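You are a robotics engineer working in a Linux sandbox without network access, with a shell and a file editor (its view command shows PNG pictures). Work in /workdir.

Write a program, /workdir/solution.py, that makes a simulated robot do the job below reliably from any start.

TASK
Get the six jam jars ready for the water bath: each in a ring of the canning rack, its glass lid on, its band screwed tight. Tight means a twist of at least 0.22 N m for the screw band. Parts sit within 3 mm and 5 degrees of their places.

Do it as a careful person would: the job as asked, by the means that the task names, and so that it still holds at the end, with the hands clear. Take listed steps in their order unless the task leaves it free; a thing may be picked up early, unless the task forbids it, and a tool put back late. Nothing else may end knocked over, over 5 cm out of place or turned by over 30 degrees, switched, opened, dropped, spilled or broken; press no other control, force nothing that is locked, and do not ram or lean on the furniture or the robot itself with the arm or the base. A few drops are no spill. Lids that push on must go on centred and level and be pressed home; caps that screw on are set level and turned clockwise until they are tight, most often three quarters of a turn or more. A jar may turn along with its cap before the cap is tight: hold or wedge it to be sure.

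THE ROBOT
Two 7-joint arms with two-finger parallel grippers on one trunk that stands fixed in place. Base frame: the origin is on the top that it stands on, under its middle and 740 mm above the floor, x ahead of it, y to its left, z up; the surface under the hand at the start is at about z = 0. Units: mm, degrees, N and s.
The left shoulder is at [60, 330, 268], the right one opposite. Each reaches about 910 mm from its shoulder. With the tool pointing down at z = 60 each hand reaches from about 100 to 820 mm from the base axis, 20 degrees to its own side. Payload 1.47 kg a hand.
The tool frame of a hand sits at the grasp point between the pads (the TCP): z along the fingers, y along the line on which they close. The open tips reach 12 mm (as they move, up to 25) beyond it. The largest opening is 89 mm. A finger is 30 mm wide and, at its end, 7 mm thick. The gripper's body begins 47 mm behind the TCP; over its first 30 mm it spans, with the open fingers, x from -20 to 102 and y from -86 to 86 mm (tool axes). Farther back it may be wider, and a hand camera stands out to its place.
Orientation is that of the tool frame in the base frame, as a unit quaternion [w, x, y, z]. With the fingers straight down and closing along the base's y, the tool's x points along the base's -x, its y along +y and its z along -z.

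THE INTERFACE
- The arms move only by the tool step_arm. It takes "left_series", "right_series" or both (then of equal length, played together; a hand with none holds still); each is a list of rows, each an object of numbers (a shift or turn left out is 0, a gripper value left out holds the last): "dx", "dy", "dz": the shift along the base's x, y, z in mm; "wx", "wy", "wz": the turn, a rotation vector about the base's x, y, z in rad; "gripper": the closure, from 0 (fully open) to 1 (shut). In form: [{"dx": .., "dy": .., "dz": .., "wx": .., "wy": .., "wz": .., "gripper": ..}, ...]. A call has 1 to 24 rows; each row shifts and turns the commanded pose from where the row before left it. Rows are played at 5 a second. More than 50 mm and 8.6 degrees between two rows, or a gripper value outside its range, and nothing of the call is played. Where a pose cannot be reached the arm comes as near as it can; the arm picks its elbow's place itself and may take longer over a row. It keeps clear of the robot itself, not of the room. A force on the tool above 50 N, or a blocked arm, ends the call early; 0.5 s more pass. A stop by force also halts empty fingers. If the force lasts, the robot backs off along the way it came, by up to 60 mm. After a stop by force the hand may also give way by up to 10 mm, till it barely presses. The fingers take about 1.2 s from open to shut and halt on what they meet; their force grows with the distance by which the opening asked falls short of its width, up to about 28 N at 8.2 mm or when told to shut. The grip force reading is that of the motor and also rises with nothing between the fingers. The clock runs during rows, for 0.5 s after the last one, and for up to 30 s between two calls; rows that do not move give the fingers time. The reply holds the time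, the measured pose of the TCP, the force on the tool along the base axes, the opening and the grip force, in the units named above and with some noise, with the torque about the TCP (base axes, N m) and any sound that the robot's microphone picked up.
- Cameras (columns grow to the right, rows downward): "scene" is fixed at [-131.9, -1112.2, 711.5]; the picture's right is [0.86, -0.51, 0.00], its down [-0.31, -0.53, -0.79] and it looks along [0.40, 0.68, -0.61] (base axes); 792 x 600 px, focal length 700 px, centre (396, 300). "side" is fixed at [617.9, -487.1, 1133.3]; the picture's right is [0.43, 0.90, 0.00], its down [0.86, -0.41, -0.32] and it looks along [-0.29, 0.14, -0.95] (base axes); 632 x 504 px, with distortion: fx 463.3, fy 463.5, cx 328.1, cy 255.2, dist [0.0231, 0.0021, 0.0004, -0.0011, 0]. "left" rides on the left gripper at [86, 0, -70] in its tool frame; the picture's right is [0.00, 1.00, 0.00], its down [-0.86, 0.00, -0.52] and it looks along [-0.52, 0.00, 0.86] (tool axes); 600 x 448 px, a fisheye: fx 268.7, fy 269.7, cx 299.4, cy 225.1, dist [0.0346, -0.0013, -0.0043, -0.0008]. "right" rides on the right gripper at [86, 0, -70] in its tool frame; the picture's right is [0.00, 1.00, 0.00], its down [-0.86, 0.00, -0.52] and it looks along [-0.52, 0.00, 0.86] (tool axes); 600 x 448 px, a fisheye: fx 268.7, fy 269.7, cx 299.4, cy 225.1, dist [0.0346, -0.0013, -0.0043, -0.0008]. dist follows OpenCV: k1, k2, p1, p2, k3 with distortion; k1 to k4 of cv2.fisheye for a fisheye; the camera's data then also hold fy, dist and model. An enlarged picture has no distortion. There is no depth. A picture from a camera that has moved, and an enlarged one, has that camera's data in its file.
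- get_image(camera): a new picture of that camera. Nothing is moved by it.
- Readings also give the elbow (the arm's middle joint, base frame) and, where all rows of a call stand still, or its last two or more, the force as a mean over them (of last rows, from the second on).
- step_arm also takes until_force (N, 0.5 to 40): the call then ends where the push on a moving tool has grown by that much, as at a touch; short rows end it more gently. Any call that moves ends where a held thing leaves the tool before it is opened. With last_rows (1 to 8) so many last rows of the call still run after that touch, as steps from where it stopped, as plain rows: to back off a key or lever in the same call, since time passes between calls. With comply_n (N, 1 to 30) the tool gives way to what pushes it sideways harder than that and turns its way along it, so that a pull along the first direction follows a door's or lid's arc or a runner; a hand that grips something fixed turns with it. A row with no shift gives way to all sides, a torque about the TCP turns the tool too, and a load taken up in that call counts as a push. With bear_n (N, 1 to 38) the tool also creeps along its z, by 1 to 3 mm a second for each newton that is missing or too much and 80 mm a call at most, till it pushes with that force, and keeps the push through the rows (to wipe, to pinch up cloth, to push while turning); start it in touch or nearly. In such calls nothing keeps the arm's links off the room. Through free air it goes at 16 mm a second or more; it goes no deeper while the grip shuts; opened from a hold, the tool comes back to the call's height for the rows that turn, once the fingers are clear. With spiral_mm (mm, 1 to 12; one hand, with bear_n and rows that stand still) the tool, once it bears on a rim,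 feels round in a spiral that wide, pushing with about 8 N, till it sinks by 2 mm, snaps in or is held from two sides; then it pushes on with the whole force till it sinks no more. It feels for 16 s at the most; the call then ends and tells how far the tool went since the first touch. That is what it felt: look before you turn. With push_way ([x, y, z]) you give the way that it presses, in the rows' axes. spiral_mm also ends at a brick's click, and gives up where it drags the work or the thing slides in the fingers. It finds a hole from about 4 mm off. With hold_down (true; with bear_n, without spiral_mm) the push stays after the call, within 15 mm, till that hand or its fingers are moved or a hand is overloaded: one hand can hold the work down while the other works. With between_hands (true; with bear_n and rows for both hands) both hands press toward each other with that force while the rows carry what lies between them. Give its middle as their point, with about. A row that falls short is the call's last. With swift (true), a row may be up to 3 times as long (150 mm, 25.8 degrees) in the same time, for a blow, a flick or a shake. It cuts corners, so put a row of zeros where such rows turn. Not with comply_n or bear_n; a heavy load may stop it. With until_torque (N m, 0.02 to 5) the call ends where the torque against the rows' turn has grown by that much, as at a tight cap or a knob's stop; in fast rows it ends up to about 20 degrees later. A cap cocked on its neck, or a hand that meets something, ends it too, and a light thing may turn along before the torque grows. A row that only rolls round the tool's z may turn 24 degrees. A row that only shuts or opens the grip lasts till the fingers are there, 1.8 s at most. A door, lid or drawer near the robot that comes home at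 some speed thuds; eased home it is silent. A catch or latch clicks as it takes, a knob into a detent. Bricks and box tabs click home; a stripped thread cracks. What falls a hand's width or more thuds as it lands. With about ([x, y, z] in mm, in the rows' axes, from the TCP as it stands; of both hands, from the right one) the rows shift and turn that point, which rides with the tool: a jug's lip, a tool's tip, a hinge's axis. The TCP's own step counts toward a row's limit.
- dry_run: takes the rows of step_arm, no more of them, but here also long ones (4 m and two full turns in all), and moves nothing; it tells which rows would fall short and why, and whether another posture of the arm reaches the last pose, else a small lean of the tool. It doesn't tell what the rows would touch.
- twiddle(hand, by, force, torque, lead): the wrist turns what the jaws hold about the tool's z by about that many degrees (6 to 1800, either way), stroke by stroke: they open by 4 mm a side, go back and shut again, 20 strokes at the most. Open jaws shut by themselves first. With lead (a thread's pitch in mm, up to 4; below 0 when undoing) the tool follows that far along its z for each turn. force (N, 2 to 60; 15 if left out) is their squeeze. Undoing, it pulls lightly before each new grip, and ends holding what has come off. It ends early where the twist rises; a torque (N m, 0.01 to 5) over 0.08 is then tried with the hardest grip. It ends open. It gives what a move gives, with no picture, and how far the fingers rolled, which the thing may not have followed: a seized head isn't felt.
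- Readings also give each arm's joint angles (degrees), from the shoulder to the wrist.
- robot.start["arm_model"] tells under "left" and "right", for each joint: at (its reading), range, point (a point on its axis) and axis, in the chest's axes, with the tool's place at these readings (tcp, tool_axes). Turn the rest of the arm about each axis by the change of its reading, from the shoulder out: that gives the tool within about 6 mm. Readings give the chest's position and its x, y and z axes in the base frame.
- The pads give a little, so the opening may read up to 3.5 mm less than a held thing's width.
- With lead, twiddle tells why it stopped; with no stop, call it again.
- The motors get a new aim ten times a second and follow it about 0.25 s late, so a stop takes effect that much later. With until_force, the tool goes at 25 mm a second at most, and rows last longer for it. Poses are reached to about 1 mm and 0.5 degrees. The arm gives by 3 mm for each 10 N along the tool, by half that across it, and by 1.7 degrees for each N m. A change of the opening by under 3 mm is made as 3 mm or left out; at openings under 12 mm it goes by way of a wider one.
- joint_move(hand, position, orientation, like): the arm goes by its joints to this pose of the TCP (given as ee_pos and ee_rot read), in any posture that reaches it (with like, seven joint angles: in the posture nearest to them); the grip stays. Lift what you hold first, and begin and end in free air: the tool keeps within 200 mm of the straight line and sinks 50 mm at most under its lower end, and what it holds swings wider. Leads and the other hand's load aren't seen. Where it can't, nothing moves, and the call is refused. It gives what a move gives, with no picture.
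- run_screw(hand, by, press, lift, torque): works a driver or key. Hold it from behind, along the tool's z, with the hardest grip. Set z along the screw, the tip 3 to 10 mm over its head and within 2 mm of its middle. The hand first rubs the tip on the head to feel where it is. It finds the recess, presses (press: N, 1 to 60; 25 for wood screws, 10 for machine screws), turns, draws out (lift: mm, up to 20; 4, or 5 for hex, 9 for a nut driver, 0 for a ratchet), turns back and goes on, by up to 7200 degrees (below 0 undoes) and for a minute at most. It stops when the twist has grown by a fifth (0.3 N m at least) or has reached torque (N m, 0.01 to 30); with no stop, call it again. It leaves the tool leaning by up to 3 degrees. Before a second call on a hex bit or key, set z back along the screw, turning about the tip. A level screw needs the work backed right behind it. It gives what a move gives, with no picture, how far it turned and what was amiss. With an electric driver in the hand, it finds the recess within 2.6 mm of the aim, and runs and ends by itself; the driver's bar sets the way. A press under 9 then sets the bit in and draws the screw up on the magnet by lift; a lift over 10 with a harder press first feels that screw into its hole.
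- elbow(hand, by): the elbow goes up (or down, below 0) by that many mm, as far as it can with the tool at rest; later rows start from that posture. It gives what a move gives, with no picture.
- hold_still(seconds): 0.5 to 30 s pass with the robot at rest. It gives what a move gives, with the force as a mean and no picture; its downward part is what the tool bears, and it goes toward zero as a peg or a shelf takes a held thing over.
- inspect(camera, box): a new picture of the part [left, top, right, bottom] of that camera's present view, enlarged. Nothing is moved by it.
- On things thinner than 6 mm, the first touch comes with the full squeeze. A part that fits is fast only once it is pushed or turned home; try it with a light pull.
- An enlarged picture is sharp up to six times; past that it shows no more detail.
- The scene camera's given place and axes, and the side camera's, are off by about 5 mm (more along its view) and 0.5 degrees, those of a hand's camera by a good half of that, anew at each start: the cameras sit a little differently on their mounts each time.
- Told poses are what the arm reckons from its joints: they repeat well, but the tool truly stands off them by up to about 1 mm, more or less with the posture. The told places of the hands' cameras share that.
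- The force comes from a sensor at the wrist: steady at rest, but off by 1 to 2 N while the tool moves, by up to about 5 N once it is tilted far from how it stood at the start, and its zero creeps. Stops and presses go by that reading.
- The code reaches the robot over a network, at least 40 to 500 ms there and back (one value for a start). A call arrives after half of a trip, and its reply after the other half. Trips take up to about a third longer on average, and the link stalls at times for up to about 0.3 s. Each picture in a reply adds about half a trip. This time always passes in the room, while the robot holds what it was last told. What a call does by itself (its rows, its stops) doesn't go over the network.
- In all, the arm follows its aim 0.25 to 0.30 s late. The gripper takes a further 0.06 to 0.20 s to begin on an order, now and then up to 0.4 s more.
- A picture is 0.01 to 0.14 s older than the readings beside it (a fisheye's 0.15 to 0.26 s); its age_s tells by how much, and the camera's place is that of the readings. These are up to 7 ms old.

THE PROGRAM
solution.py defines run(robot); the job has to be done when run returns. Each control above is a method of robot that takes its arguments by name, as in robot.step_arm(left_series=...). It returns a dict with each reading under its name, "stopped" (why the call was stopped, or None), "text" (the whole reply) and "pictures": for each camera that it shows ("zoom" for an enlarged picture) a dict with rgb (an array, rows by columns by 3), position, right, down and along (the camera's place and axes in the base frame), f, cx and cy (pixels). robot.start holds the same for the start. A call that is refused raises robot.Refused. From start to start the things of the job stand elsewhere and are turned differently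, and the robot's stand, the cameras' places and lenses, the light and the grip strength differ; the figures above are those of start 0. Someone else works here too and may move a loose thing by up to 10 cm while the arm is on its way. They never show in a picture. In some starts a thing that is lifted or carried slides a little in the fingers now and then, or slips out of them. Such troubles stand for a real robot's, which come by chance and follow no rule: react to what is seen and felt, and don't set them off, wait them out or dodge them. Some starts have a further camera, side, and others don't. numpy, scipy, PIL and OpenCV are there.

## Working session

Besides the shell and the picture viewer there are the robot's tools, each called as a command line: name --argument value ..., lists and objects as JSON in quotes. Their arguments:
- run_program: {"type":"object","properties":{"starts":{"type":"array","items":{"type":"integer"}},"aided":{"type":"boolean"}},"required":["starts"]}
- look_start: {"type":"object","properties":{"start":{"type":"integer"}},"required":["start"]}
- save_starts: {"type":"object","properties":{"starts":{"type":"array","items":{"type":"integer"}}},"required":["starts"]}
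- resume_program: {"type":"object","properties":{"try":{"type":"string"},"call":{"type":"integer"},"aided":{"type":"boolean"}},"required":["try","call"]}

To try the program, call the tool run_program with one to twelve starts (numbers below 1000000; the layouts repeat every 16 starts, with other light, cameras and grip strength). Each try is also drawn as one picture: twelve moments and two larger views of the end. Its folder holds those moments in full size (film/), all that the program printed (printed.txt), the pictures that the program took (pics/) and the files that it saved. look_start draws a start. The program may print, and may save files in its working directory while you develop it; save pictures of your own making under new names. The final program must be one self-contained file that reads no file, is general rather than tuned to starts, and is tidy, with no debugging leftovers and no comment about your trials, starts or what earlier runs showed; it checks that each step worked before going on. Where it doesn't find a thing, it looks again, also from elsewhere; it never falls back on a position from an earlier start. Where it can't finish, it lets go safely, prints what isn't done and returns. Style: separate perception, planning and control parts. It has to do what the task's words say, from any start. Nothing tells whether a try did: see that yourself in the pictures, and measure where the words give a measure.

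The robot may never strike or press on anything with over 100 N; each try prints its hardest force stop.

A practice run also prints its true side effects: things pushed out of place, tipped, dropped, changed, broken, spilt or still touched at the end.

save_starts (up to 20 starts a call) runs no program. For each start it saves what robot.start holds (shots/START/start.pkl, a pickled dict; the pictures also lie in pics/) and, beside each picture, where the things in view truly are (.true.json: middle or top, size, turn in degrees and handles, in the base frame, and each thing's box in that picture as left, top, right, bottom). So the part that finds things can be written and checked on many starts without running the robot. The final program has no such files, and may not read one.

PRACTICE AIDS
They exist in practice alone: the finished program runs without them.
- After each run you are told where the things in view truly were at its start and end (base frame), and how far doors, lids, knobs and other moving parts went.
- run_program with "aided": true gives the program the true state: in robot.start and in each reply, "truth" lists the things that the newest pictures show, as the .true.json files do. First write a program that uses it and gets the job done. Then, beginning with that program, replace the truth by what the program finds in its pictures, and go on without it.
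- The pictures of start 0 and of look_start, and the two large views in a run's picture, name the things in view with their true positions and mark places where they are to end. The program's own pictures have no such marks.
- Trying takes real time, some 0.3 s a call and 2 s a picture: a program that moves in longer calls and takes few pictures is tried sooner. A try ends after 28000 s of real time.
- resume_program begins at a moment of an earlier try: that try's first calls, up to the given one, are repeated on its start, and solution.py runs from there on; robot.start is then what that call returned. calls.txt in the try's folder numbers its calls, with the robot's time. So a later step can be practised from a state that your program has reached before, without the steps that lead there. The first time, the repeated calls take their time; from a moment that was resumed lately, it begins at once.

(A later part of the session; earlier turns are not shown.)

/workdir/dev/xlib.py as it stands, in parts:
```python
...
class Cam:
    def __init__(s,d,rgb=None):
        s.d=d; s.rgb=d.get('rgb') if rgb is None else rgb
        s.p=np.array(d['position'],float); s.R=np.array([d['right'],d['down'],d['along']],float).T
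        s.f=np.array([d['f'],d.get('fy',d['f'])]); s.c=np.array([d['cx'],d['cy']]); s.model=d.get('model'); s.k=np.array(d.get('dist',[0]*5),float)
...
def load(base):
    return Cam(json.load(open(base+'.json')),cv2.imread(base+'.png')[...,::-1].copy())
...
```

View /workdir/dev/m.png

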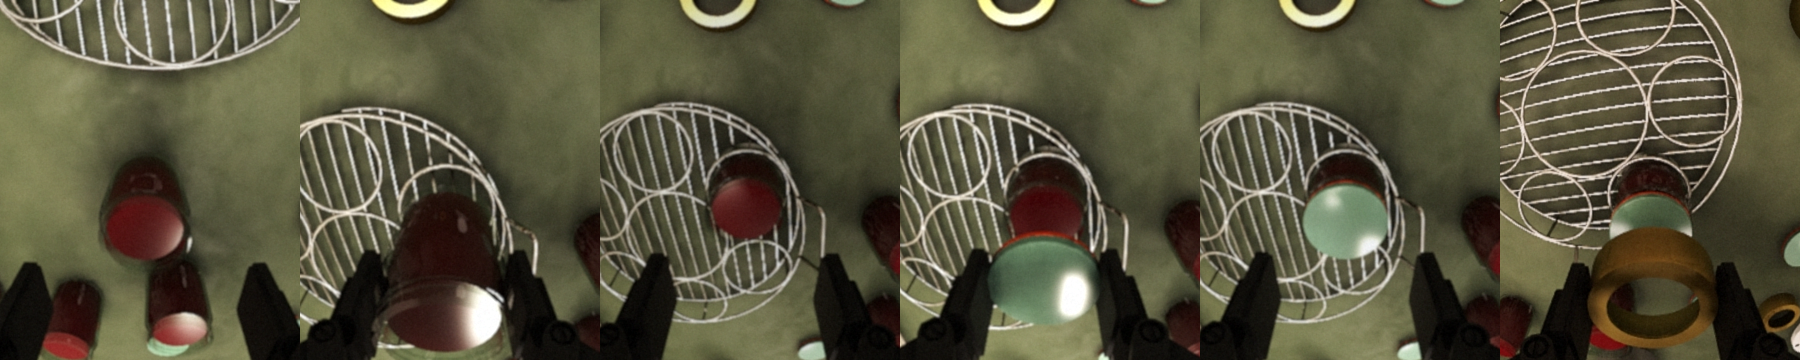

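```bash
mkdir -p /workdir/dev/src; cd /workdir/dev; cat > src/a_head.py <<'E'
"""Get six jam jars ready for the water bath.

The jars go into the rings of the rack, then the lids go on, then the bands are
run down their threads. A jar spins in its ring long before its band is tight,
so at last one hand lifts each jar by its band, the other holds the glass, and
the band is twisted tight before the jar goes back into its ring.

Units: mm, degrees, N and N m, in the robot's base frame.
"""
import itertools
from dataclasses import dataclass, field
from functools import cached_property

import cv2
import numpy as np
from scipy import ndimage
from scipy.optimize import least_squares
from scipy.spatial.transform import Rotation

# ---------------------------------------------------------------------------
# The things and their measures
# ---------------------------------------------------------------------------


@dataclass(frozen=True)
class Kind:
    """A kind of round part. Heights count from its foot."""
    name: str
    radius: float
    height: float
    edges: tuple        # (radius, height) of the circles that show from above
    grip_width: float   # its width where the pads take it
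    grip_z: float       # height of the TCP in that grip
    seat_z: float       # height of its foot over the table once it is in place


JAR = Kind("jar", 29.0, 80.0, ((23.0, 67.0),), 52.0, 86.0, 8.0)
LID = Kind("lid", 26.0, 13.0, ((25.7, 13.0),), 51.5, 23.5, 82.0)
BAND = Kind("band", 29.5, 22.0, ((29.2, 22.0), (20.8, 22.0)), 59.0, 24.0, 76.0)
KINDS = (JAR, LID, BAND)

RING_COUNT = 6
RING_CIRCLE = 80.0      # from the rack's middle to the middle of a ring
RING_RADIUS = 31.9
HUB_RADIUS = 46.4
HOOP_RADIUS = 113.3
WIRE_Z = 38.0           # height of the rings, the hub and the upper hoop
LOW_HOOP_Z = WIRE_Z - 33.4

UP = np.array([0.0, 0.0, 1.0])


@dataclass(eq=False)
class Part:
    """A part as it was seen: the middle of its foot and its axis."""
    kind: Kind
    foot: np.ndarray
    axis: np.ndarray = field(default_factory=UP.copy)
    score: float = 0.0

    @property
    def xy(self):
        return self.foot[:2]

    @property
    def tilt(self):
        return angle_between(self.axis, UP)


@dataclass
class Rack:
    xy: np.ndarray
    yaw: float

    def ring(self, index):
        return self.xy + RING_CIRCLE * direction(self.yaw + 60.0 * index)[:2]


# ---------------------------------------------------------------------------
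# Geometry
# ---------------------------------------------------------------------------


def norm(v):
    return np.linalg.norm(v, axis=-1)


def unit(v):
    return v / (norm(v)[..., None] + 1e-12)


def wrap(angle, period=360.0):
    return (angle + period / 2) % period - period / 2


def direction(angle):
    a = np.radians(angle)
    return np.stack([np.cos(a), np.sin(a), np.zeros_like(a)], -1)


def bearing(v):
    return np.degrees(np.arctan2(v[..., 1], v[..., 0]))


def angle_between(a, b):
    return float(np.degrees(np.arctan2(norm(np.cross(a, b)), a @ b)))


def at_height(xy, z):
    return np.array([xy[0], xy[1], z], float)


def turn(axis, angle):
    """Rotation matrices about an axis, for one angle or an array of them."""
    return Rotation.from_rotvec(np.multiply.outer(np.radians(angle), axis)).as_matrix()


def rotation_between(old, new):
    """The rotation vector (rad) that takes one orientation to another."""
    return Rotation.from_matrix(new @ old.T).as_rotvec()


def circle(centre, radius, axis=UP, count=48):
    """Points and tangents of circles; centres and axes may be arrays."""
    centre, axis = np.broadcast_arrays(centre, axis)
    u = unit(np.cross(axis, np.where(np.abs(axis[..., 2:]) > 0.7, [1.0, 0.0, 0.0], UP)))
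    u, v = u[..., None, :], np.cross(axis, u)[..., None, :]
    a = np.linspace(0, 2 * np.pi, count, endpoint=False)[:, None]
    return (centre[..., None, :] + radius * (np.cos(a) * u + np.sin(a) * v),
            np.cos(a) * v - np.sin(a) * u)


def joined(curves):
    points, tangents = zip(*curves)
    return np.concatenate(points, -2), np.concatenate(tangents, -2)


def part_outline(edges, foot, axis, count=48):
    return joined([circle(foot + height * axis, radius, axis, count) for radius, height in edges])


def rack_outline(rack):
    rings = [circle(at_height(rack.ring(i), WIRE_Z), RING_RADIUS) for i in range(RING_COUNT)]
    return joined(rings + [circle(at_height(rack.xy, WIRE_Z), HUB_RADIUS, count=72),
                           circle(at_height(rack.xy, WIRE_Z), HOOP_RADIUS, count=144),
                           circle(at_height(rack.xy, LOW_HOOP_Z), HOOP_RADIUS, count=72)])


def grid(low, high, step):
    """The (x, y) of a regular grid, as an array of rows by columns by 2."""
    axes = [np.arange(a, b + step / 2, step) for a, b in zip(low, high)]
    return np.stack(np.meshgrid(*axes, indexing="ij"), -1)


def lifted(xy, z):
    return np.concatenate([xy, np.full(xy.shape[:-1] + (1,), float(z))], -1)


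E
cat > src/b_view.py <<'E'
# ---------------------------------------------------------------------------
# Perception
# ---------------------------------------------------------------------------


def sample(image, uv):
    """Bilinear samples of an image at pixel places of any shape."""
    flat = uv.reshape(-1, 2).astype(np.float32)
    padded = np.resize(flat, (-(-len(flat) // 1024), 1024, 2))
    values = cv2.remap(image, padded, None, cv2.INTER_LINEAR)
    values = values.reshape(-1, *image.shape[2:])[:len(flat)]
    return values.reshape(uv.shape[:-1] + image.shape[2:])


def edge_field(image, blur, floor):
    """Edge direction as a doubled-angle vector whose length saturates at one."""
    smooth = cv2.GaussianBlur(image, (0, 0), blur)
    du = cv2.Scharr(smooth, -1, 1, 0, scale=1 / 32)
    dv = cv2.Scharr(smooth, -1, 0, 1, scale=1 / 32)
    uu, vv, uv = (du * du).sum(-1), (dv * dv).sum(-1), (du * dv).sum(-1)
    return np.dstack([uu - vv, 2 * uv]) / (uu + vv + floor ** 2)[..., None]


class View:
    """A picture from a hand's fisheye camera.

    mount corrects the camera's told place: a shift (mm) and a rotation vector
    (degrees), both in tool axes.
    """

    def __init__(self, picture, tcp, tool, opening, mount):
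        self.rgb = picture["rgb"].astype(np.float32)
        self.tcp, self.tool, self.opening = tcp, tool, opening
        self.told_origin = np.array(picture["position"], float)
        self.told_axes = np.array([picture[k] for k in ("right", "down", "along")], float).T
        self.focal = np.array([picture["f"], picture.get("fy", picture["f"])])
        self.centre = np.array([picture["cx"], picture["cy"]])
        self.lens = np.r_[np.asarray(picture["dist"], float)[3::-1], 1.0]
        self.remount(mount)

    def remount(self, mount):
        self.origin = self.told_origin + self.tool @ mount[:3]
        self.axes = turn(self.tool @ mount[3:], 1.0) @ self.told_axes

    def project(self, points):
        local = (points - self.origin) @ self.axes
        off_axis = norm(local[..., :2]) + 1e-9
        theta = np.minimum(np.arctan2(off_axis, local[..., 2]), 1.45)
        radius = theta * np.polyval(self.lens, theta ** 2)
        return local[..., :2] * (radius / off_axis)[..., None] * self.focal + self.centre

    def project_curve(self, points, tangents):
        """Pixel places of curve points and the curve's normals in the picture."""
        uv = self.project(points)
        along = unit(self.project(points + 0.2 * tangents) - uv)
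        return uv, np.stack([along[..., 1], -along[..., 0]], -1)

    def silhouette(self, points, grow=0):
        """Mask of the convex outline of some points."""
        mask = np.zeros(self.rgb.shape[:2], np.uint8)
        hull = cv2.convexHull(self.project(points.reshape(-1, 3)).round().astype(np.int32))
        cv2.fillConvexPoly(mask, hull, 1)
        return cv2.dilate(mask, np.ones((2 * grow + 1,) * 2, np.uint8)) > 0

    @cached_property
    def usable(self):
        """One where the picture shows the room, zero on the lens's rim and the hand."""
        rows, cols = np.indices(self.rgb.shape[:2])
        mask = np.hypot(cols - self.centre[0], rows - self.centre[1]) < 1.1 * self.focal[0]
        mask[:2] = False
        half = self.opening / 2
        tip = finger_reach(self.opening)
        boxes = [((-22, 22), (-52, 52), (-60, -47))]
        for side in (-1, 1):
            boxes.append(((-15, 15), (side * half, side * (half + 10)), (tip - 38, tip)))
            boxes.append(((-14, 14), (side * (half - 5), side * (half + 40)), (-55, tip - 38)))
        for box in boxes:
            corners = np.array(list(itertools.product(*box)))
            mask &= ~self.silhouette(self.tcp + corners @ self.tool.T, grow=2)
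        return mask.astype(np.float32)

    @cached_property
    def tone(self):
        """The picture with its highlights compressed, so that edges in shade count too."""
        return np.sqrt(self.rgb + 4.0)

    @cached_property
    def edges(self):
        return edge_field(self.tone, 1.0, 0.25)

    @cached_property
    def wires(self):
        """How much brighter each pixel is than what lies beside it, from 0 to 1."""
        grey = cv2.GaussianBlur(self.tone.min(-1), (0, 0), 0.7)
        ridge = np.maximum(grey - cv2.GaussianBlur(grey, (0, 0), 2.5), 0)
        return ridge / (ridge + 0.7) * self.usable

    @cached_property
    def table_colour(self):
        """The table fills most of the view under the camera; it is the green in it."""
        spots = self.project(lifted(self.origin[:2] + grid((-250, -250), (250, 250), 8), 0))
        colours = sample(self.rgb, spots)[sample(self.usable, spots) > 0.9]
        greenness = colours[:, 1] / (colours[:, 0] + colours[:, 2] + 20)
        return np.median(colours[greenness > np.percentile(greenness, 40)], axis=0)

    def tint(self, rgb):
        """Log brightness, redness and blueness of colours, against the table's."""
        red, green, blue = np.moveaxis(np.log((rgb + 8) / (self.table_colour + 8)), -1, 0)
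        return np.stack([green, red - green, blue - green], -1)

    def tint_at(self, points):
        return self.tint(sample(self.rgb, self.project(points)))

    def edge_support(self, points, tangents):
        """How well the picture's edges run along outlines (the last but one axis)."""
        uv, normal = self.project_curve(points, tangents)
        nu, nv = normal[..., 0], normal[..., 1]
        edge = sample(self.edges, uv)
        seen = sample(self.usable, uv)
        match = edge[..., 0] * (nu * nu - nv * nv) + edge[..., 1] * 2 * nu * nv
        return (match * seen).sum(-1) / np.maximum(seen.sum(-1), 0.6 * seen.shape[-1])

    def trace(self, points, tangents, reach, wire=False):
        """Finds the edge (or wire) beside each curve point, within reach pixels.

        Gives the pixel places, the normals and which of the points have one.
        """
        uv, normal = self.project_curve(points, tangents)
        steps = np.arange(-reach - 2, reach + 2.01, 0.125)
        profile = sample(self.rgb, uv[:, None] + normal[:, None] * steps[:, None])
        if wire:
            strength = -ndimage.gaussian_filter1d(profile.mean(-1), 7, 1, order=2, mode="nearest") * 64
        else:
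            strength = norm(ndimage.gaussian_filter1d(profile, 5, 1, order=1, mode="nearest")) * 8
        strength, steps = strength[:, 16:-16], steps[16:-16]
        best = strength.argmax(1)
        found = ((best > 0) & (best < len(steps) - 1) & (strength.max(1) > 3)
                 & (sample(self.usable, uv) > 0.9))
        return uv + normal * steps[best, None], normal, found

    def misfit(self, points, traced):
        """Pixel distances from curve points to what trace() found for them."""
        uv, normal, found = traced
        return ((self.project(points) - uv) * normal).sum(-1)[found]


def finger_reach(opening):
    """How far the fingertips stand out beyond the TCP."""
    return float(np.interp(opening, [0, 30, 52, 60, 75, 89], [25, 24, 21.5, 20.2, 16.7, 12]))


def robust_fit(residuals, start):
    return least_squares(residuals, start, loss="cauchy", f_scale=0.4, x_scale=1.0,
                         diff_step=None, max_nfev=25).x


def find_rack(view):
    """The best match of the rack's wires anywhere in a view, and its score."""
    step = 1.5
    places = view.origin[:2] + grid((-480, -480), (480, 480), step)
    wires = sample(view.wires, view.project(lifted(places, WIRE_Z)))
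    radius = norm(grid((-126, -126), (126, 126), step))
    score = 1.0
    for wanted in (HUB_RADIUS, HOOP_RADIUS):
        kernel = np.exp(-0.5 * ((radius - wanted) / 1.2) ** 2)
        score = score * cv2.filter2D(wires, -1, (kernel / kernel.sum()).astype(np.float32))
    xy = places[np.unravel_index(score.argmax(), score.shape)]
    racks = [Rack(xy, yaw) for yaw in np.arange(0.0, 60.0, 1.0)]
    scores = [sample(view.wires, view.project(rack_outline(r)[0])).mean() for r in racks]
    return racks[int(np.argmax(scores))], max(scores)


def fit_rack(views, rack, mount=None):
    """Refines the rack's pose on its wires and gives it with the share of wire that fits.

    With a mount, the camera's mount is refined too and given as a third value;
    that needs views from several turns of the hand.
    """
    values = np.r_[rack.xy, rack.yaw, [] if mount is None else mount]

    def outline(v):
        if mount is not None:
            for view in views:
                view.remount(v[3:])
        return rack_outline(Rack(v[:2], v[2]))

    def misfit(v):
        points = outline(v)[0]
        return np.concatenate([view.misfit(points, t) for view, t in zip(views, traced)])

    for reach in (5, 3, 2, 1.5):
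        curve = outline(values)
        traced = [view.trace(*curve, reach, wire=True) for view in views]
        start = values
        values = robust_fit(lambda v: np.r_[misfit(v), 0.02 * (v - start)], start)
    share = (np.abs(misfit(values)) < 0.5).sum() / (len(views) * len(curve[0]))
    return Rack(values[:2], values[2]), share, values[3:]


E
cat > ld.py <<'E'
"""loads the solution parts + saved pictures for offline tests"""
import glob,json,sys,re,time
import numpy as np,cv2
for _f in sorted(glob.glob('/workdir/dev/src/[a-y]*.py')): exec(compile(open(_f).read(),_f,'exec'),globals())
np.set_printoptions(precision=2,suppress=True,linewidth=170)
_s,_c=0.5186,0.8550
_CT=np.array([[0,1,0],[-_c,0,-_s],[-_s,0,_c]]).T
def view(base,opening=88.8,mount=np.zeros(6)):
    d=json.load(open(base+'.json')); d['rgb']=cv2.imread(base+'.png')[...,::-1].copy()
    A=np.array([d['right'],d['down'],d['along']]).T; T=A@_CT.T
    return View(d,np.array(d['position'])-T@[87.2,0,-70.5],T,opening,mount)
def save(f,im): cv2.imwrite(f,np.ascontiguousarray(im[...,::-1]).astype(np.uint8) if im.ndim==3 else im)
E
cat > t1.py <<'E'
from ld import *
import pickle
M={}
for s in range(12):
    D=f'/workdir/runs/011_start{s}/'
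    T=json.load(open(D+'truth.json')); tr=T[0]
    V={h:[view(f[:-4]) for f in sorted(glob.glob(D+f'pics/*{h}.png'))[1:]] for h in ('left','right')}
    t=time.time(); F=[find_rack(v) for h in V for v in V[h][:3]]
    rack,sc=max(F,key=lambda a:a[1])
    good=[round(float(b),2) for a,b in F if norm(a.xy-tr['centre'][:2])<12]; bad=[round(float(b),2) for a,b in F if norm(a.xy-tr['centre'][:2])>=12]
    print(s,good,max(bad),rack.xy-tr['centre'][:2],wrap(rack.yaw-tr['yaw'],60),round(time.time()-t,1))
    for h in V:
        if len(V[h])>3:
            r,share,m=fit_rack(V[h][3:],rack,np.zeros(6)); M[s,h]=m
            print('    ',h[0],r.xy-tr['centre'][:2],round(wrap(r.yaw-tr['yaw'],60),1),round(share,2),m)
print(np.mean(list(M.values()),0),np.std(list(M.values()),0))
pickle.dump(M,open('mounts.pkl','wb'))
E
python3 t1.py
```

```text
0 [0.67, 0.6] 0.27 [-2.1 -1.6] 0.0 1.3
     l [-13.44  -6.52] -10.1 0.82 [-5.   12.43  6.92  0.05 -0.09 10.42]
     r [-1.13 -1.56] 10.2 0.89 [  0.32 -14.41   4.22   0.05  -0.23  -9.92]
1 [0.52, 0.64] 0.21 [0.2 2.3] 0.0 1.1
     l [-1.38  1.08] 11.3 0.91 [ -3.07 -14.17   6.9    0.01  -0.05 -11.7 ]
     r [-1.62  1.98] 4.5 0.9 [ -0.14 -10.24   2.53  -0.31   0.03  -4.28]
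2 [0.67, 0.61] 0.29 [ 0.3 -1.2] 0.0 0.9
     l [-0.67 -0.37] 10.9 0.89 [  0.05 -14.87   0.69   0.04  -0.09 -10.71]
     r [-1.13 -1.12] -3.7 0.91 [-1.46  9.71  3.53  0.13 -0.25  3.69]
3 [0.59, 0.64] 0.28 [1.9 2.8] 1.0 0.8
     l [ 0.35 -1.55] 5.0 0.89 [-3.56 -6.49  5.06 -0.23  0.22 -4.81]
     r [ 0.11 -1.37] -3.0 0.9 [ 0.64  2.86 -0.1   0.3  -0.11  3.54]
4 [0.71, 0.71] 0.34 [0.5 5.1] 0.0 0.7
     l [-0.5   0.54] 4.9 0.91 [  2.11 -10.15   0.84   0.18   0.13  -5.36]
     r [-0.52  0.61] 3.7 0.92 [-0.42 -4.95  1.58  0.03  0.2  -4.38]
5 [0.64, 0.7] 0.21 [ 2.9 -4.3] 0.0 0.9
     l [-0.3  -0.31] -1.0 0.85 [-2.25  4.85 -1.23  0.1  -0.02  1.39]
     r [-0.45 -1.45] 4.2 0.88 [ 3.45 -7.57  0.38 -0.2   0.08 -3.88]
6 [0.53, 0.6] 0.19 [-0.8 -3.6] 0.0 0.8
     l [0.9  0.56] 4.2 0.89 [-0.36 -7.13  6.74  0.01 -0.01 -4.83]
     r [-0.68  1.27] 2.7 0.9 [ 2.14 -4.84 -2.52 -0.25  0.06 -3.09]
7 [0.64, 0.57] 0.26 [1.2 0.2] 0.0 1.1
     l [1.66 1.47] 0.2 0.83 [-2.07  1.15  4.63 -0.11  0.18 -0.68]
     r [1.15 1.35] 4.4 0.9 [ 1.72 -7.14 -2.46 -0.03 -0.19 -4.63]
8 [0.49, 0.67] 0.24 [-3.4  8.3] 0.0 0.8
     r [-2.71  5.83] 4.0 0.37 [-1.54 -6.39  4.72 -0.08 -0.38 -3.69]
9 [0.72, 0.58] 0.32 [-1.2 -5.3] 0.0 0.9
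     l [-1.46 -1.03] 3.3 0.92 [-1.14 -3.8   1.16 -0.13 -0.38 -3.6 ]
     r [-1.93 -1.45] 3.5 0.9 [ 4.3  -2.79 -1.63  0.06 -0.23 -3.49]
10 [0.63, 0.69] 0.27 [5.5 0. ] 0.0 0.8
     l [-0.16  0.47] 5.6 0.87 [-3.3  -6.43  2.02 -0.07  0.25 -5.89]
     r [-0.58  1.27] -5.6 0.5 [2.86 6.28 1.28 0.02 0.24 5.41]
11 [0.69, 0.66] 0.24 [-1.6 -4.8] 0.0 0.8
     l [-1.26  0.46] -10.5 0.92 [-6.62 17.46  2.6  -0.06  0.04 10.53]
     r [-1.2   0.25] 4.3 0.87 [-3.95 -6.42  3.96 -0.18 -0.51 -4.3 ]
[-0.75 -3.18  2.25 -0.03 -0.05 -2.36] [2.73 8.41 2.8  0.14 0.21 5.71]
```

```bash
cd /workdir/dev; python3 - <<'E'
s=open('src/b_view.py').read()
a=s.index('def robust_fit'); b=s.index('def find_rack')
s=s[:a]+'''def robust_fit(misfit, values, expected, spread):
    """Gauss-Newton on pixel misfits that discounts outliers, with a prior on the values."""
    prior = np.diag((0.5 / np.asarray(spread, float)) ** 2)
    for _ in range(4):
        error = misfit(values)
        slope = np.stack([(misfit(values + step) - error) / 0.01
                          for step in 0.01 * np.eye(len(values))], 1)
        weighted = slope.T / (1 + (error / 0.4) ** 2)
        values = values - np.linalg.solve(weighted @ slope + prior,
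                                          weighted @ error + prior @ (values - expected))
    return values


'''+s[b:]
s=s.replace('''        start = values
        values = robust_fit(lambda v: np.r_[misfit(v), 0.02 * (v - start)], start)
''','''        values = robust_fit(misfit, values, np.r_[values[:3], np.zeros(len(values) - 3)],
                            [20, 20, 20, 3, 3, 3, 0.2, 0.2, 0.2][:len(values)])
''')
open('src/b_view.py','w').write(s)
s=open('src/a_head.py').read().replace("from scipy.optimize import least_squares\n","");open('src/a_head.py','w').write(s)
E
cat > t2.py <<'E'
from ld import *
import pickle
M={};res={}
for s in range(12):
    D=f'/workdir/runs/011_start{s}/'
    T=json.load(open(D+'truth.json')); tr=T[0]
    for h in ('left','right'):
        V=[view(f[:-4]) for f in sorted(glob.glob(D+f'pics/*{h}.png'))[1:]]
        if len(V)<=3: continue
        rack=Rack(np.array(tr['centre'][:2]),tr['yaw'])
        W=[v for v in V[:3] if norm(v.origin[:2]-rack.xy)<350 and sample(v.usable,v.project(rack_outline(rack)[0])).mean()>.8]
        r,share,m=fit_rack(V[3:]+W,rack,np.zeros(6)); M[s,h]=m
        for v in V: v.remount(m)
        for t in T[1:]:
            for nm,r0,z0 in {'red jam jar':[('jam',23,67)],'glass lid':[('lid',26,13)],'screw band':[('bo',29.3,22),('bi',20.8,22)]}[t['name']]:
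                x=np.r_[t['centre'][:2],z0,r0]
                U=[v for v in V if norm(v.origin[:2]-x[:2])<1.2*(v.origin[2]-z0) and sample(v.usable,v.project(circle(x[:3],r0)[0])).min()>.9]
                if len(U)<3: continue
                for reach in (3,2,1.5):
                    tr_=[v.trace(*circle(x[:3],x[3]),reach) for v in U]
                    f=lambda x: np.concatenate([v.misfit(circle(x[:3],x[3])[0],a) for v,a in zip(U,tr_)])
                    x=robust_fit(f,x,x,[20]*4)
                res.setdefault(nm,[]).append(np.r_[x[:2]-t['centre'][:2],x[2:]])
print(np.mean(list(M.values()),0),np.std(list(M.values()),0))
for k,v in res.items(): print(k,len(v),np.median(v,0),np.std(v,0))
pickle.dump(M,open('mounts.pkl','wb'))
print(M[5,'left'],M[5,'right'])
E
python3 t2.py
```

```text
[-0.21  0.29  1.91 -0.05 -0.06 -0.07] [2.58 1.93 2.76 0.14 0.2  0.26]
jam 7 [-0.42  0.74 66.45 22.6 ] [0.96 1.46 0.62 0.12]
lid 35 [-0.46  0.21  9.87 25.88] [1.08 1.32 0.91 0.16]
bo 14 [-0.52 -0.95 18.23 28.22] [0.92 1.41 0.91 0.11]
bi 18 [-0.53 -1.05 18.19 19.56] [0.95 1.35 0.84 0.19]
[-1.97  2.14 -1.47 -0.06 -0.04  0.03] [ 3.89 -1.47  0.15 -0.21  0.07  0.02]
```

```bash
cd /workdir && ls && ls dev dev/src && cat dev/src/a_head.py && cat dev/src/b_view.py
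```

```text
dev
pics
runs
shots
solution.py
start0
dev:
__pycache__
g1.py
g2.py
hold0.py
kin0.py
lay.py
ld.py
m.png
m_scene0.png
m_scene1.png
m_side0.png
m_side1.png
mont.py
mos.py
mounts.pkl
o1.py
rackfit0.py
src
t1.py
t2.py
xlib.py

dev/src:
a_head.py
b_view.py
"""Get six jam jars ready for the water bath.

The jars go into the rings of the rack, then the lids go on, then the bands are
run down their threads. A jar spins in its ring long before its band is tight,
so at last one hand lifts each jar by its band, the other holds the glass, and
the band is twisted tight before the jar goes back into its ring.

Units: mm, degrees, N and N m, in the robot's base frame.
"""
import itertools
from dataclasses import dataclass, field
from functools import cached_property

import cv2
import numpy as np
from scipy import ndimage
from scipy.spatial.transform import Rotation

# ---------------------------------------------------------------------------
# The things and their measures
# ---------------------------------------------------------------------------


@dataclass(frozen=True)
class Kind:
    """A kind of round part. Heights count from its foot."""
    name: str
    radius: float
    height: float
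    edges: tuple        # (radius, height) of the circles that show from above
    grip_width: float   # its width where the pads take it
    grip_z: float       # height of the TCP in that grip
    seat_z: float       # height of its foot over the table once it is in place


JAR = Kind("jar", 29.0, 80.0, ((23.0, 67.0),), 52.0, 86.0, 8.0)
LID = Kind("lid", 26.0, 13.0, ((25.7, 13.0),), 51.5, 23.5, 82.0)
BAND = Kind("band", 29.5, 22.0, ((29.2, 22.0), (20.8, 22.0)), 59.0, 24.0, 76.0)
KINDS = (JAR, LID, BAND)

RING_COUNT = 6
RING_CIRCLE = 80.0      # from the rack's middle to the middle of a ring
RING_RADIUS = 31.9
HUB_RADIUS = 46.4
HOOP_RADIUS = 113.3
WIRE_Z = 38.0           # height of the rings, the hub and the upper hoop
LOW_HOOP_Z = WIRE_Z - 33.4

UP = np.array([0.0, 0.0, 1.0])


@dataclass(eq=False)
class Part:
    """A part as it was seen: the middle of its foot and its axis."""
    kind: Kind
    foot: np.ndarray
    axis: np.ndarray = field(default_factory=UP.copy)
    score: float = 0.0

    @property
    def xy(self):
        return self.foot[:2]

    @property
    def tilt(self):
        return angle_between(self.axis, UP)


@dataclass
class Rack:
    xy: np.ndarray
    yaw: float

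    def ring(self, index):
        return self.xy + RING_CIRCLE * direction(self.yaw + 60.0 * index)[:2]


# ---------------------------------------------------------------------------
# Geometry
# ---------------------------------------------------------------------------


def norm(v):
    return np.linalg.norm(v, axis=-1)


def unit(v):
    return v / (norm(v)[..., None] + 1e-12)


def wrap(angle, period=360.0):
    return (angle + period / 2) % period - period / 2


def direction(angle):
    a = np.radians(angle)
    return np.stack([np.cos(a), np.sin(a), np.zeros_like(a)], -1)


def bearing(v):
    return np.degrees(np.arctan2(v[..., 1], v[..., 0]))


def angle_between(a, b):
    return float(np.degrees(np.arctan2(norm(np.cross(a, b)), a @ b)))


def at_height(xy, z):
    return np.array([xy[0], xy[1], z], float)


def turn(axis, angle):
    """Rotation matrices about an axis, for one angle or an array of them."""
    return Rotation.from_rotvec(np.multiply.outer(np.radians(angle), axis)).as_matrix()


def rotation_between(old, new):
    """The rotation vector (rad) that takes one orientation to another."""
    return Rotation.from_matrix(new @ old.T).as_rotvec()


def circle(centre, radius, axis=UP, count=48):
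    """Points and tangents of circles; centres and axes may be arrays."""
    centre, axis = np.broadcast_arrays(centre, axis)
    u = unit(np.cross(axis, np.where(np.abs(axis[..., 2:]) > 0.7, [1.0, 0.0, 0.0], UP)))
    u, v = u[..., None, :], np.cross(axis, u)[..., None, :]
    a = np.linspace(0, 2 * np.pi, count, endpoint=False)[:, None]
    return (centre[..., None, :] + radius * (np.cos(a) * u + np.sin(a) * v),
            np.cos(a) * v - np.sin(a) * u)


def joined(curves):
    points, tangents = zip(*curves)
    return np.concatenate(points, -2), np.concatenate(tangents, -2)


def part_outline(edges, foot, axis, count=48):
    return joined([circle(foot + height * axis, radius, axis, count) for radius, height in edges])


def rack_outline(rack):
    rings = [circle(at_height(rack.ring(i), WIRE_Z), RING_RADIUS) for i in range(RING_COUNT)]
    return joined(rings + [circle(at_height(rack.xy, WIRE_Z), HUB_RADIUS, count=72),
                           circle(at_height(rack.xy, WIRE_Z), HOOP_RADIUS, count=144),
                           circle(at_height(rack.xy, LOW_HOOP_Z), HOOP_RADIUS, count=72)])


def grid(low, high, step):
    """The (x, y) of a regular grid, as an array of rows by columns by 2."""
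    axes = [np.arange(a, b + step / 2, step) for a, b in zip(low, high)]
    return np.stack(np.meshgrid(*axes, indexing="ij"), -1)


def lifted(xy, z):
    return np.concatenate([xy, np.full(xy.shape[:-1] + (1,), float(z))], -1)


# ---------------------------------------------------------------------------
# Perception
# ---------------------------------------------------------------------------


def sample(image, uv):
    """Bilinear samples of an image at pixel places of any shape."""
    flat = uv.reshape(-1, 2).astype(np.float32)
    padded = np.resize(flat, (-(-len(flat) // 1024), 1024, 2))
    values = cv2.remap(image, padded, None, cv2.INTER_LINEAR)
    values = values.reshape(-1, *image.shape[2:])[:len(flat)]
    return values.reshape(uv.shape[:-1] + image.shape[2:])


def edge_field(image, blur, floor):
    """Edge direction as a doubled-angle vector whose length saturates at one."""
    smooth = cv2.GaussianBlur(image, (0, 0), blur)
    du = cv2.Scharr(smooth, -1, 1, 0, scale=1 / 32)
    dv = cv2.Scharr(smooth, -1, 0, 1, scale=1 / 32)
    uu, vv, uv = (du * du).sum(-1), (dv * dv).sum(-1), (du * dv).sum(-1)
    return np.dstack([uu - vv, 2 * uv]) / (uu + vv + floor ** 2)[..., None]


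class View:
    """A picture from a hand's fisheye camera.

    mount corrects the camera's told place: a shift (mm) and a rotation vector
    (degrees), both in tool axes.
    """

    def __init__(self, picture, tcp, tool, opening, mount):
        self.rgb = picture["rgb"].astype(np.float32)
        self.tcp, self.tool, self.opening = tcp, tool, opening
        self.told_origin = np.array(picture["position"], float)
        self.told_axes = np.array([picture[k] for k in ("right", "down", "along")], float).T
        self.focal = np.array([picture["f"], picture.get("fy", picture["f"])])
        self.centre = np.array([picture["cx"], picture["cy"]])
        self.lens = np.r_[np.asarray(picture["dist"], float)[3::-1], 1.0]
        self.remount(mount)

    def remount(self, mount):
        self.origin = self.told_origin + self.tool @ mount[:3]
        self.axes = turn(self.tool @ mount[3:], 1.0) @ self.told_axes

    def project(self, points):
        local = (points - self.origin) @ self.axes
        off_axis = norm(local[..., :2]) + 1e-9
        theta = np.minimum(np.arctan2(off_axis, local[..., 2]), 1.45)
        radius = theta * np.polyval(self.lens, theta ** 2)
        return local[..., :2] * (radius / off_axis)[..., None] * self.focal + self.centre

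    def project_curve(self, points, tangents):
        """Pixel places of curve points and the curve's normals in the picture."""
        uv = self.project(points)
        along = unit(self.project(points + 0.2 * tangents) - uv)
        return uv, np.stack([along[..., 1], -along[..., 0]], -1)

    def silhouette(self, points, grow=0):
        """Mask of the convex outline of some points."""
        mask = np.zeros(self.rgb.shape[:2], np.uint8)
        hull = cv2.convexHull(self.project(points.reshape(-1, 3)).round().astype(np.int32))
        cv2.fillConvexPoly(mask, hull, 1)
        return cv2.dilate(mask, np.ones((2 * grow + 1,) * 2, np.uint8)) > 0

    @cached_property
    def usable(self):
        """One where the picture shows the room, zero on the lens's rim and the hand."""
        rows, cols = np.indices(self.rgb.shape[:2])
        mask = np.hypot(cols - self.centre[0], rows - self.centre[1]) < 1.1 * self.focal[0]
        mask[:2] = False
        half = self.opening / 2
        tip = finger_reach(self.opening)
        boxes = [((-22, 22), (-52, 52), (-60, -47))]
        for side in (-1, 1):
            boxes.append(((-15, 15), (side * half, side * (half + 10)), (tip - 38, tip)))
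            boxes.append(((-14, 14), (side * (half - 5), side * (half + 40)), (-55, tip - 38)))
        for box in boxes:
            corners = np.array(list(itertools.product(*box)))
            mask &= ~self.silhouette(self.tcp + corners @ self.tool.T, grow=2)
        return mask.astype(np.float32)

    @cached_property
    def tone(self):
        """The picture with its highlights compressed, so that edges in shade count too."""
        return np.sqrt(self.rgb + 4.0)

    @cached_property
    def edges(self):
        return edge_field(self.tone, 1.0, 0.25)

    @cached_property
    def wires(self):
        """How much brighter each pixel is than what lies beside it, from 0 to 1."""
        grey = cv2.GaussianBlur(self.tone.min(-1), (0, 0), 0.7)
        ridge = np.maximum(grey - cv2.GaussianBlur(grey, (0, 0), 2.5), 0)
        return ridge / (ridge + 0.7) * self.usable

    @cached_property
    def table_colour(self):
        """The table fills most of the view under the camera; it is the green in it."""
        spots = self.project(lifted(self.origin[:2] + grid((-250, -250), (250, 250), 8), 0))
        colours = sample(self.rgb, spots)[sample(self.usable, spots) > 0.9]
        greenness = colours[:, 1] / (colours[:, 0] + colours[:, 2] + 20)
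        return np.median(colours[greenness > np.percentile(greenness, 40)], axis=0)

    def tint(self, rgb):
        """Log brightness, redness and blueness of colours, against the table's."""
        red, green, blue = np.moveaxis(np.log((rgb + 8) / (self.table_colour + 8)), -1, 0)
        return np.stack([green, red - green, blue - green], -1)

    def tint_at(self, points):
        return self.tint(sample(self.rgb, self.project(points)))

    def edge_support(self, points, tangents):
        """How well the picture's edges run along outlines (the last but one axis)."""
        uv, normal = self.project_curve(points, tangents)
        nu, nv = normal[..., 0], normal[..., 1]
        edge = sample(self.edges, uv)
        seen = sample(self.usable, uv)
        match = edge[..., 0] * (nu * nu - nv * nv) + edge[..., 1] * 2 * nu * nv
        return (match * seen).sum(-1) / np.maximum(seen.sum(-1), 0.6 * seen.shape[-1])

    def trace(self, points, tangents, reach, wire=False):
        """Finds the edge (or wire) beside each curve point, within reach pixels.

        Gives the pixel places, the normals and which of the points have one.
        """
        uv, normal = self.project_curve(points, tangents)
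        steps = np.arange(-reach - 2, reach + 2.01, 0.125)
        profile = sample(self.rgb, uv[:, None] + normal[:, None] * steps[:, None])
        if wire:
            strength = -ndimage.gaussian_filter1d(profile.mean(-1), 7, 1, order=2, mode="nearest") * 64
        else:
            strength = norm(ndimage.gaussian_filter1d(profile, 5, 1, order=1, mode="nearest")) * 8
        strength, steps = strength[:, 16:-16], steps[16:-16]
        best = strength.argmax(1)
        found = ((best > 0) & (best < len(steps) - 1) & (strength.max(1) > 3)
                 & (sample(self.usable, uv) > 0.9))
        return uv + normal * steps[best, None], normal, found

    def misfit(self, points, traced):
        """Pixel distances from curve points to what trace() found for them."""
        uv, normal, found = traced
        return ((self.project(points) - uv) * normal).sum(-1)[found]


def finger_reach(opening):
    """How far the fingertips stand out beyond the TCP."""
    return float(np.interp(opening, [0, 30, 52, 60, 75, 89], [25, 24, 21.5, 20.2, 16.7, 12]))


def robust_fit(misfit, values, expected, spread):
    """Gauss-Newton on pixel misfits that discounts outliers, with a prior on the values."""
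    prior = np.diag((0.5 / np.asarray(spread, float)) ** 2)
    for _ in range(4):
        error = misfit(values)
        slope = np.stack([(misfit(values + step) - error) / 0.01
                          for step in 0.01 * np.eye(len(values))], 1)
        weighted = slope.T / (1 + (error / 0.4) ** 2)
        values = values - np.linalg.solve(weighted @ slope + prior,
                                          weighted @ error + prior @ (values - expected))
    return values


def find_rack(view):
    """The best match of the rack's wires anywhere in a view, and its score."""
    step = 1.5
    places = view.origin[:2] + grid((-480, -480), (480, 480), step)
    wires = sample(view.wires, view.project(lifted(places, WIRE_Z)))
    radius = norm(grid((-126, -126), (126, 126), step))
    score = 1.0
    for wanted in (HUB_RADIUS, HOOP_RADIUS):
        kernel = np.exp(-0.5 * ((radius - wanted) / 1.2) ** 2)
        score = score * cv2.filter2D(wires, -1, (kernel / kernel.sum()).astype(np.float32))
    xy = places[np.unravel_index(score.argmax(), score.shape)]
    racks = [Rack(xy, yaw) for yaw in np.arange(0.0, 60.0, 1.0)]
    scores = [sample(view.wires, view.project(rack_outline(r)[0])).mean() for r in racks]
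    return racks[int(np.argmax(scores))], max(scores)


def fit_rack(views, rack, mount=None):
    """Refines the rack's pose on its wires and gives it with the share of wire that fits.

    With a mount, the camera's mount is refined too and given as a third value;
    that needs views from several turns of the hand.
    """
    values = np.r_[rack.xy, rack.yaw, [] if mount is None else mount]

    def outline(v):
        if mount is not None:
            for view in views:
                view.remount(v[3:])
        return rack_outline(Rack(v[:2], v[2]))

    def misfit(v):
        points = outline(v)[0]
        return np.concatenate([view.misfit(points, t) for view, t in zip(views, traced)])

    for reach in (5, 3, 2, 1.5):
        curve = outline(values)
        traced = [view.trace(*curve, reach, wire=True) for view in views]
        values = robust_fit(misfit, values, np.r_[values[:3], np.zeros(len(values) - 3)],
                            [20, 20, 20, 3, 3, 3, 0.2, 0.2, 0.2][:len(values)])
    share = (np.abs(misfit(values)) < 0.5).sum() / (len(views) * len(curve[0]))
    return Rack(values[:2], values[2]), share, values[3:]
```

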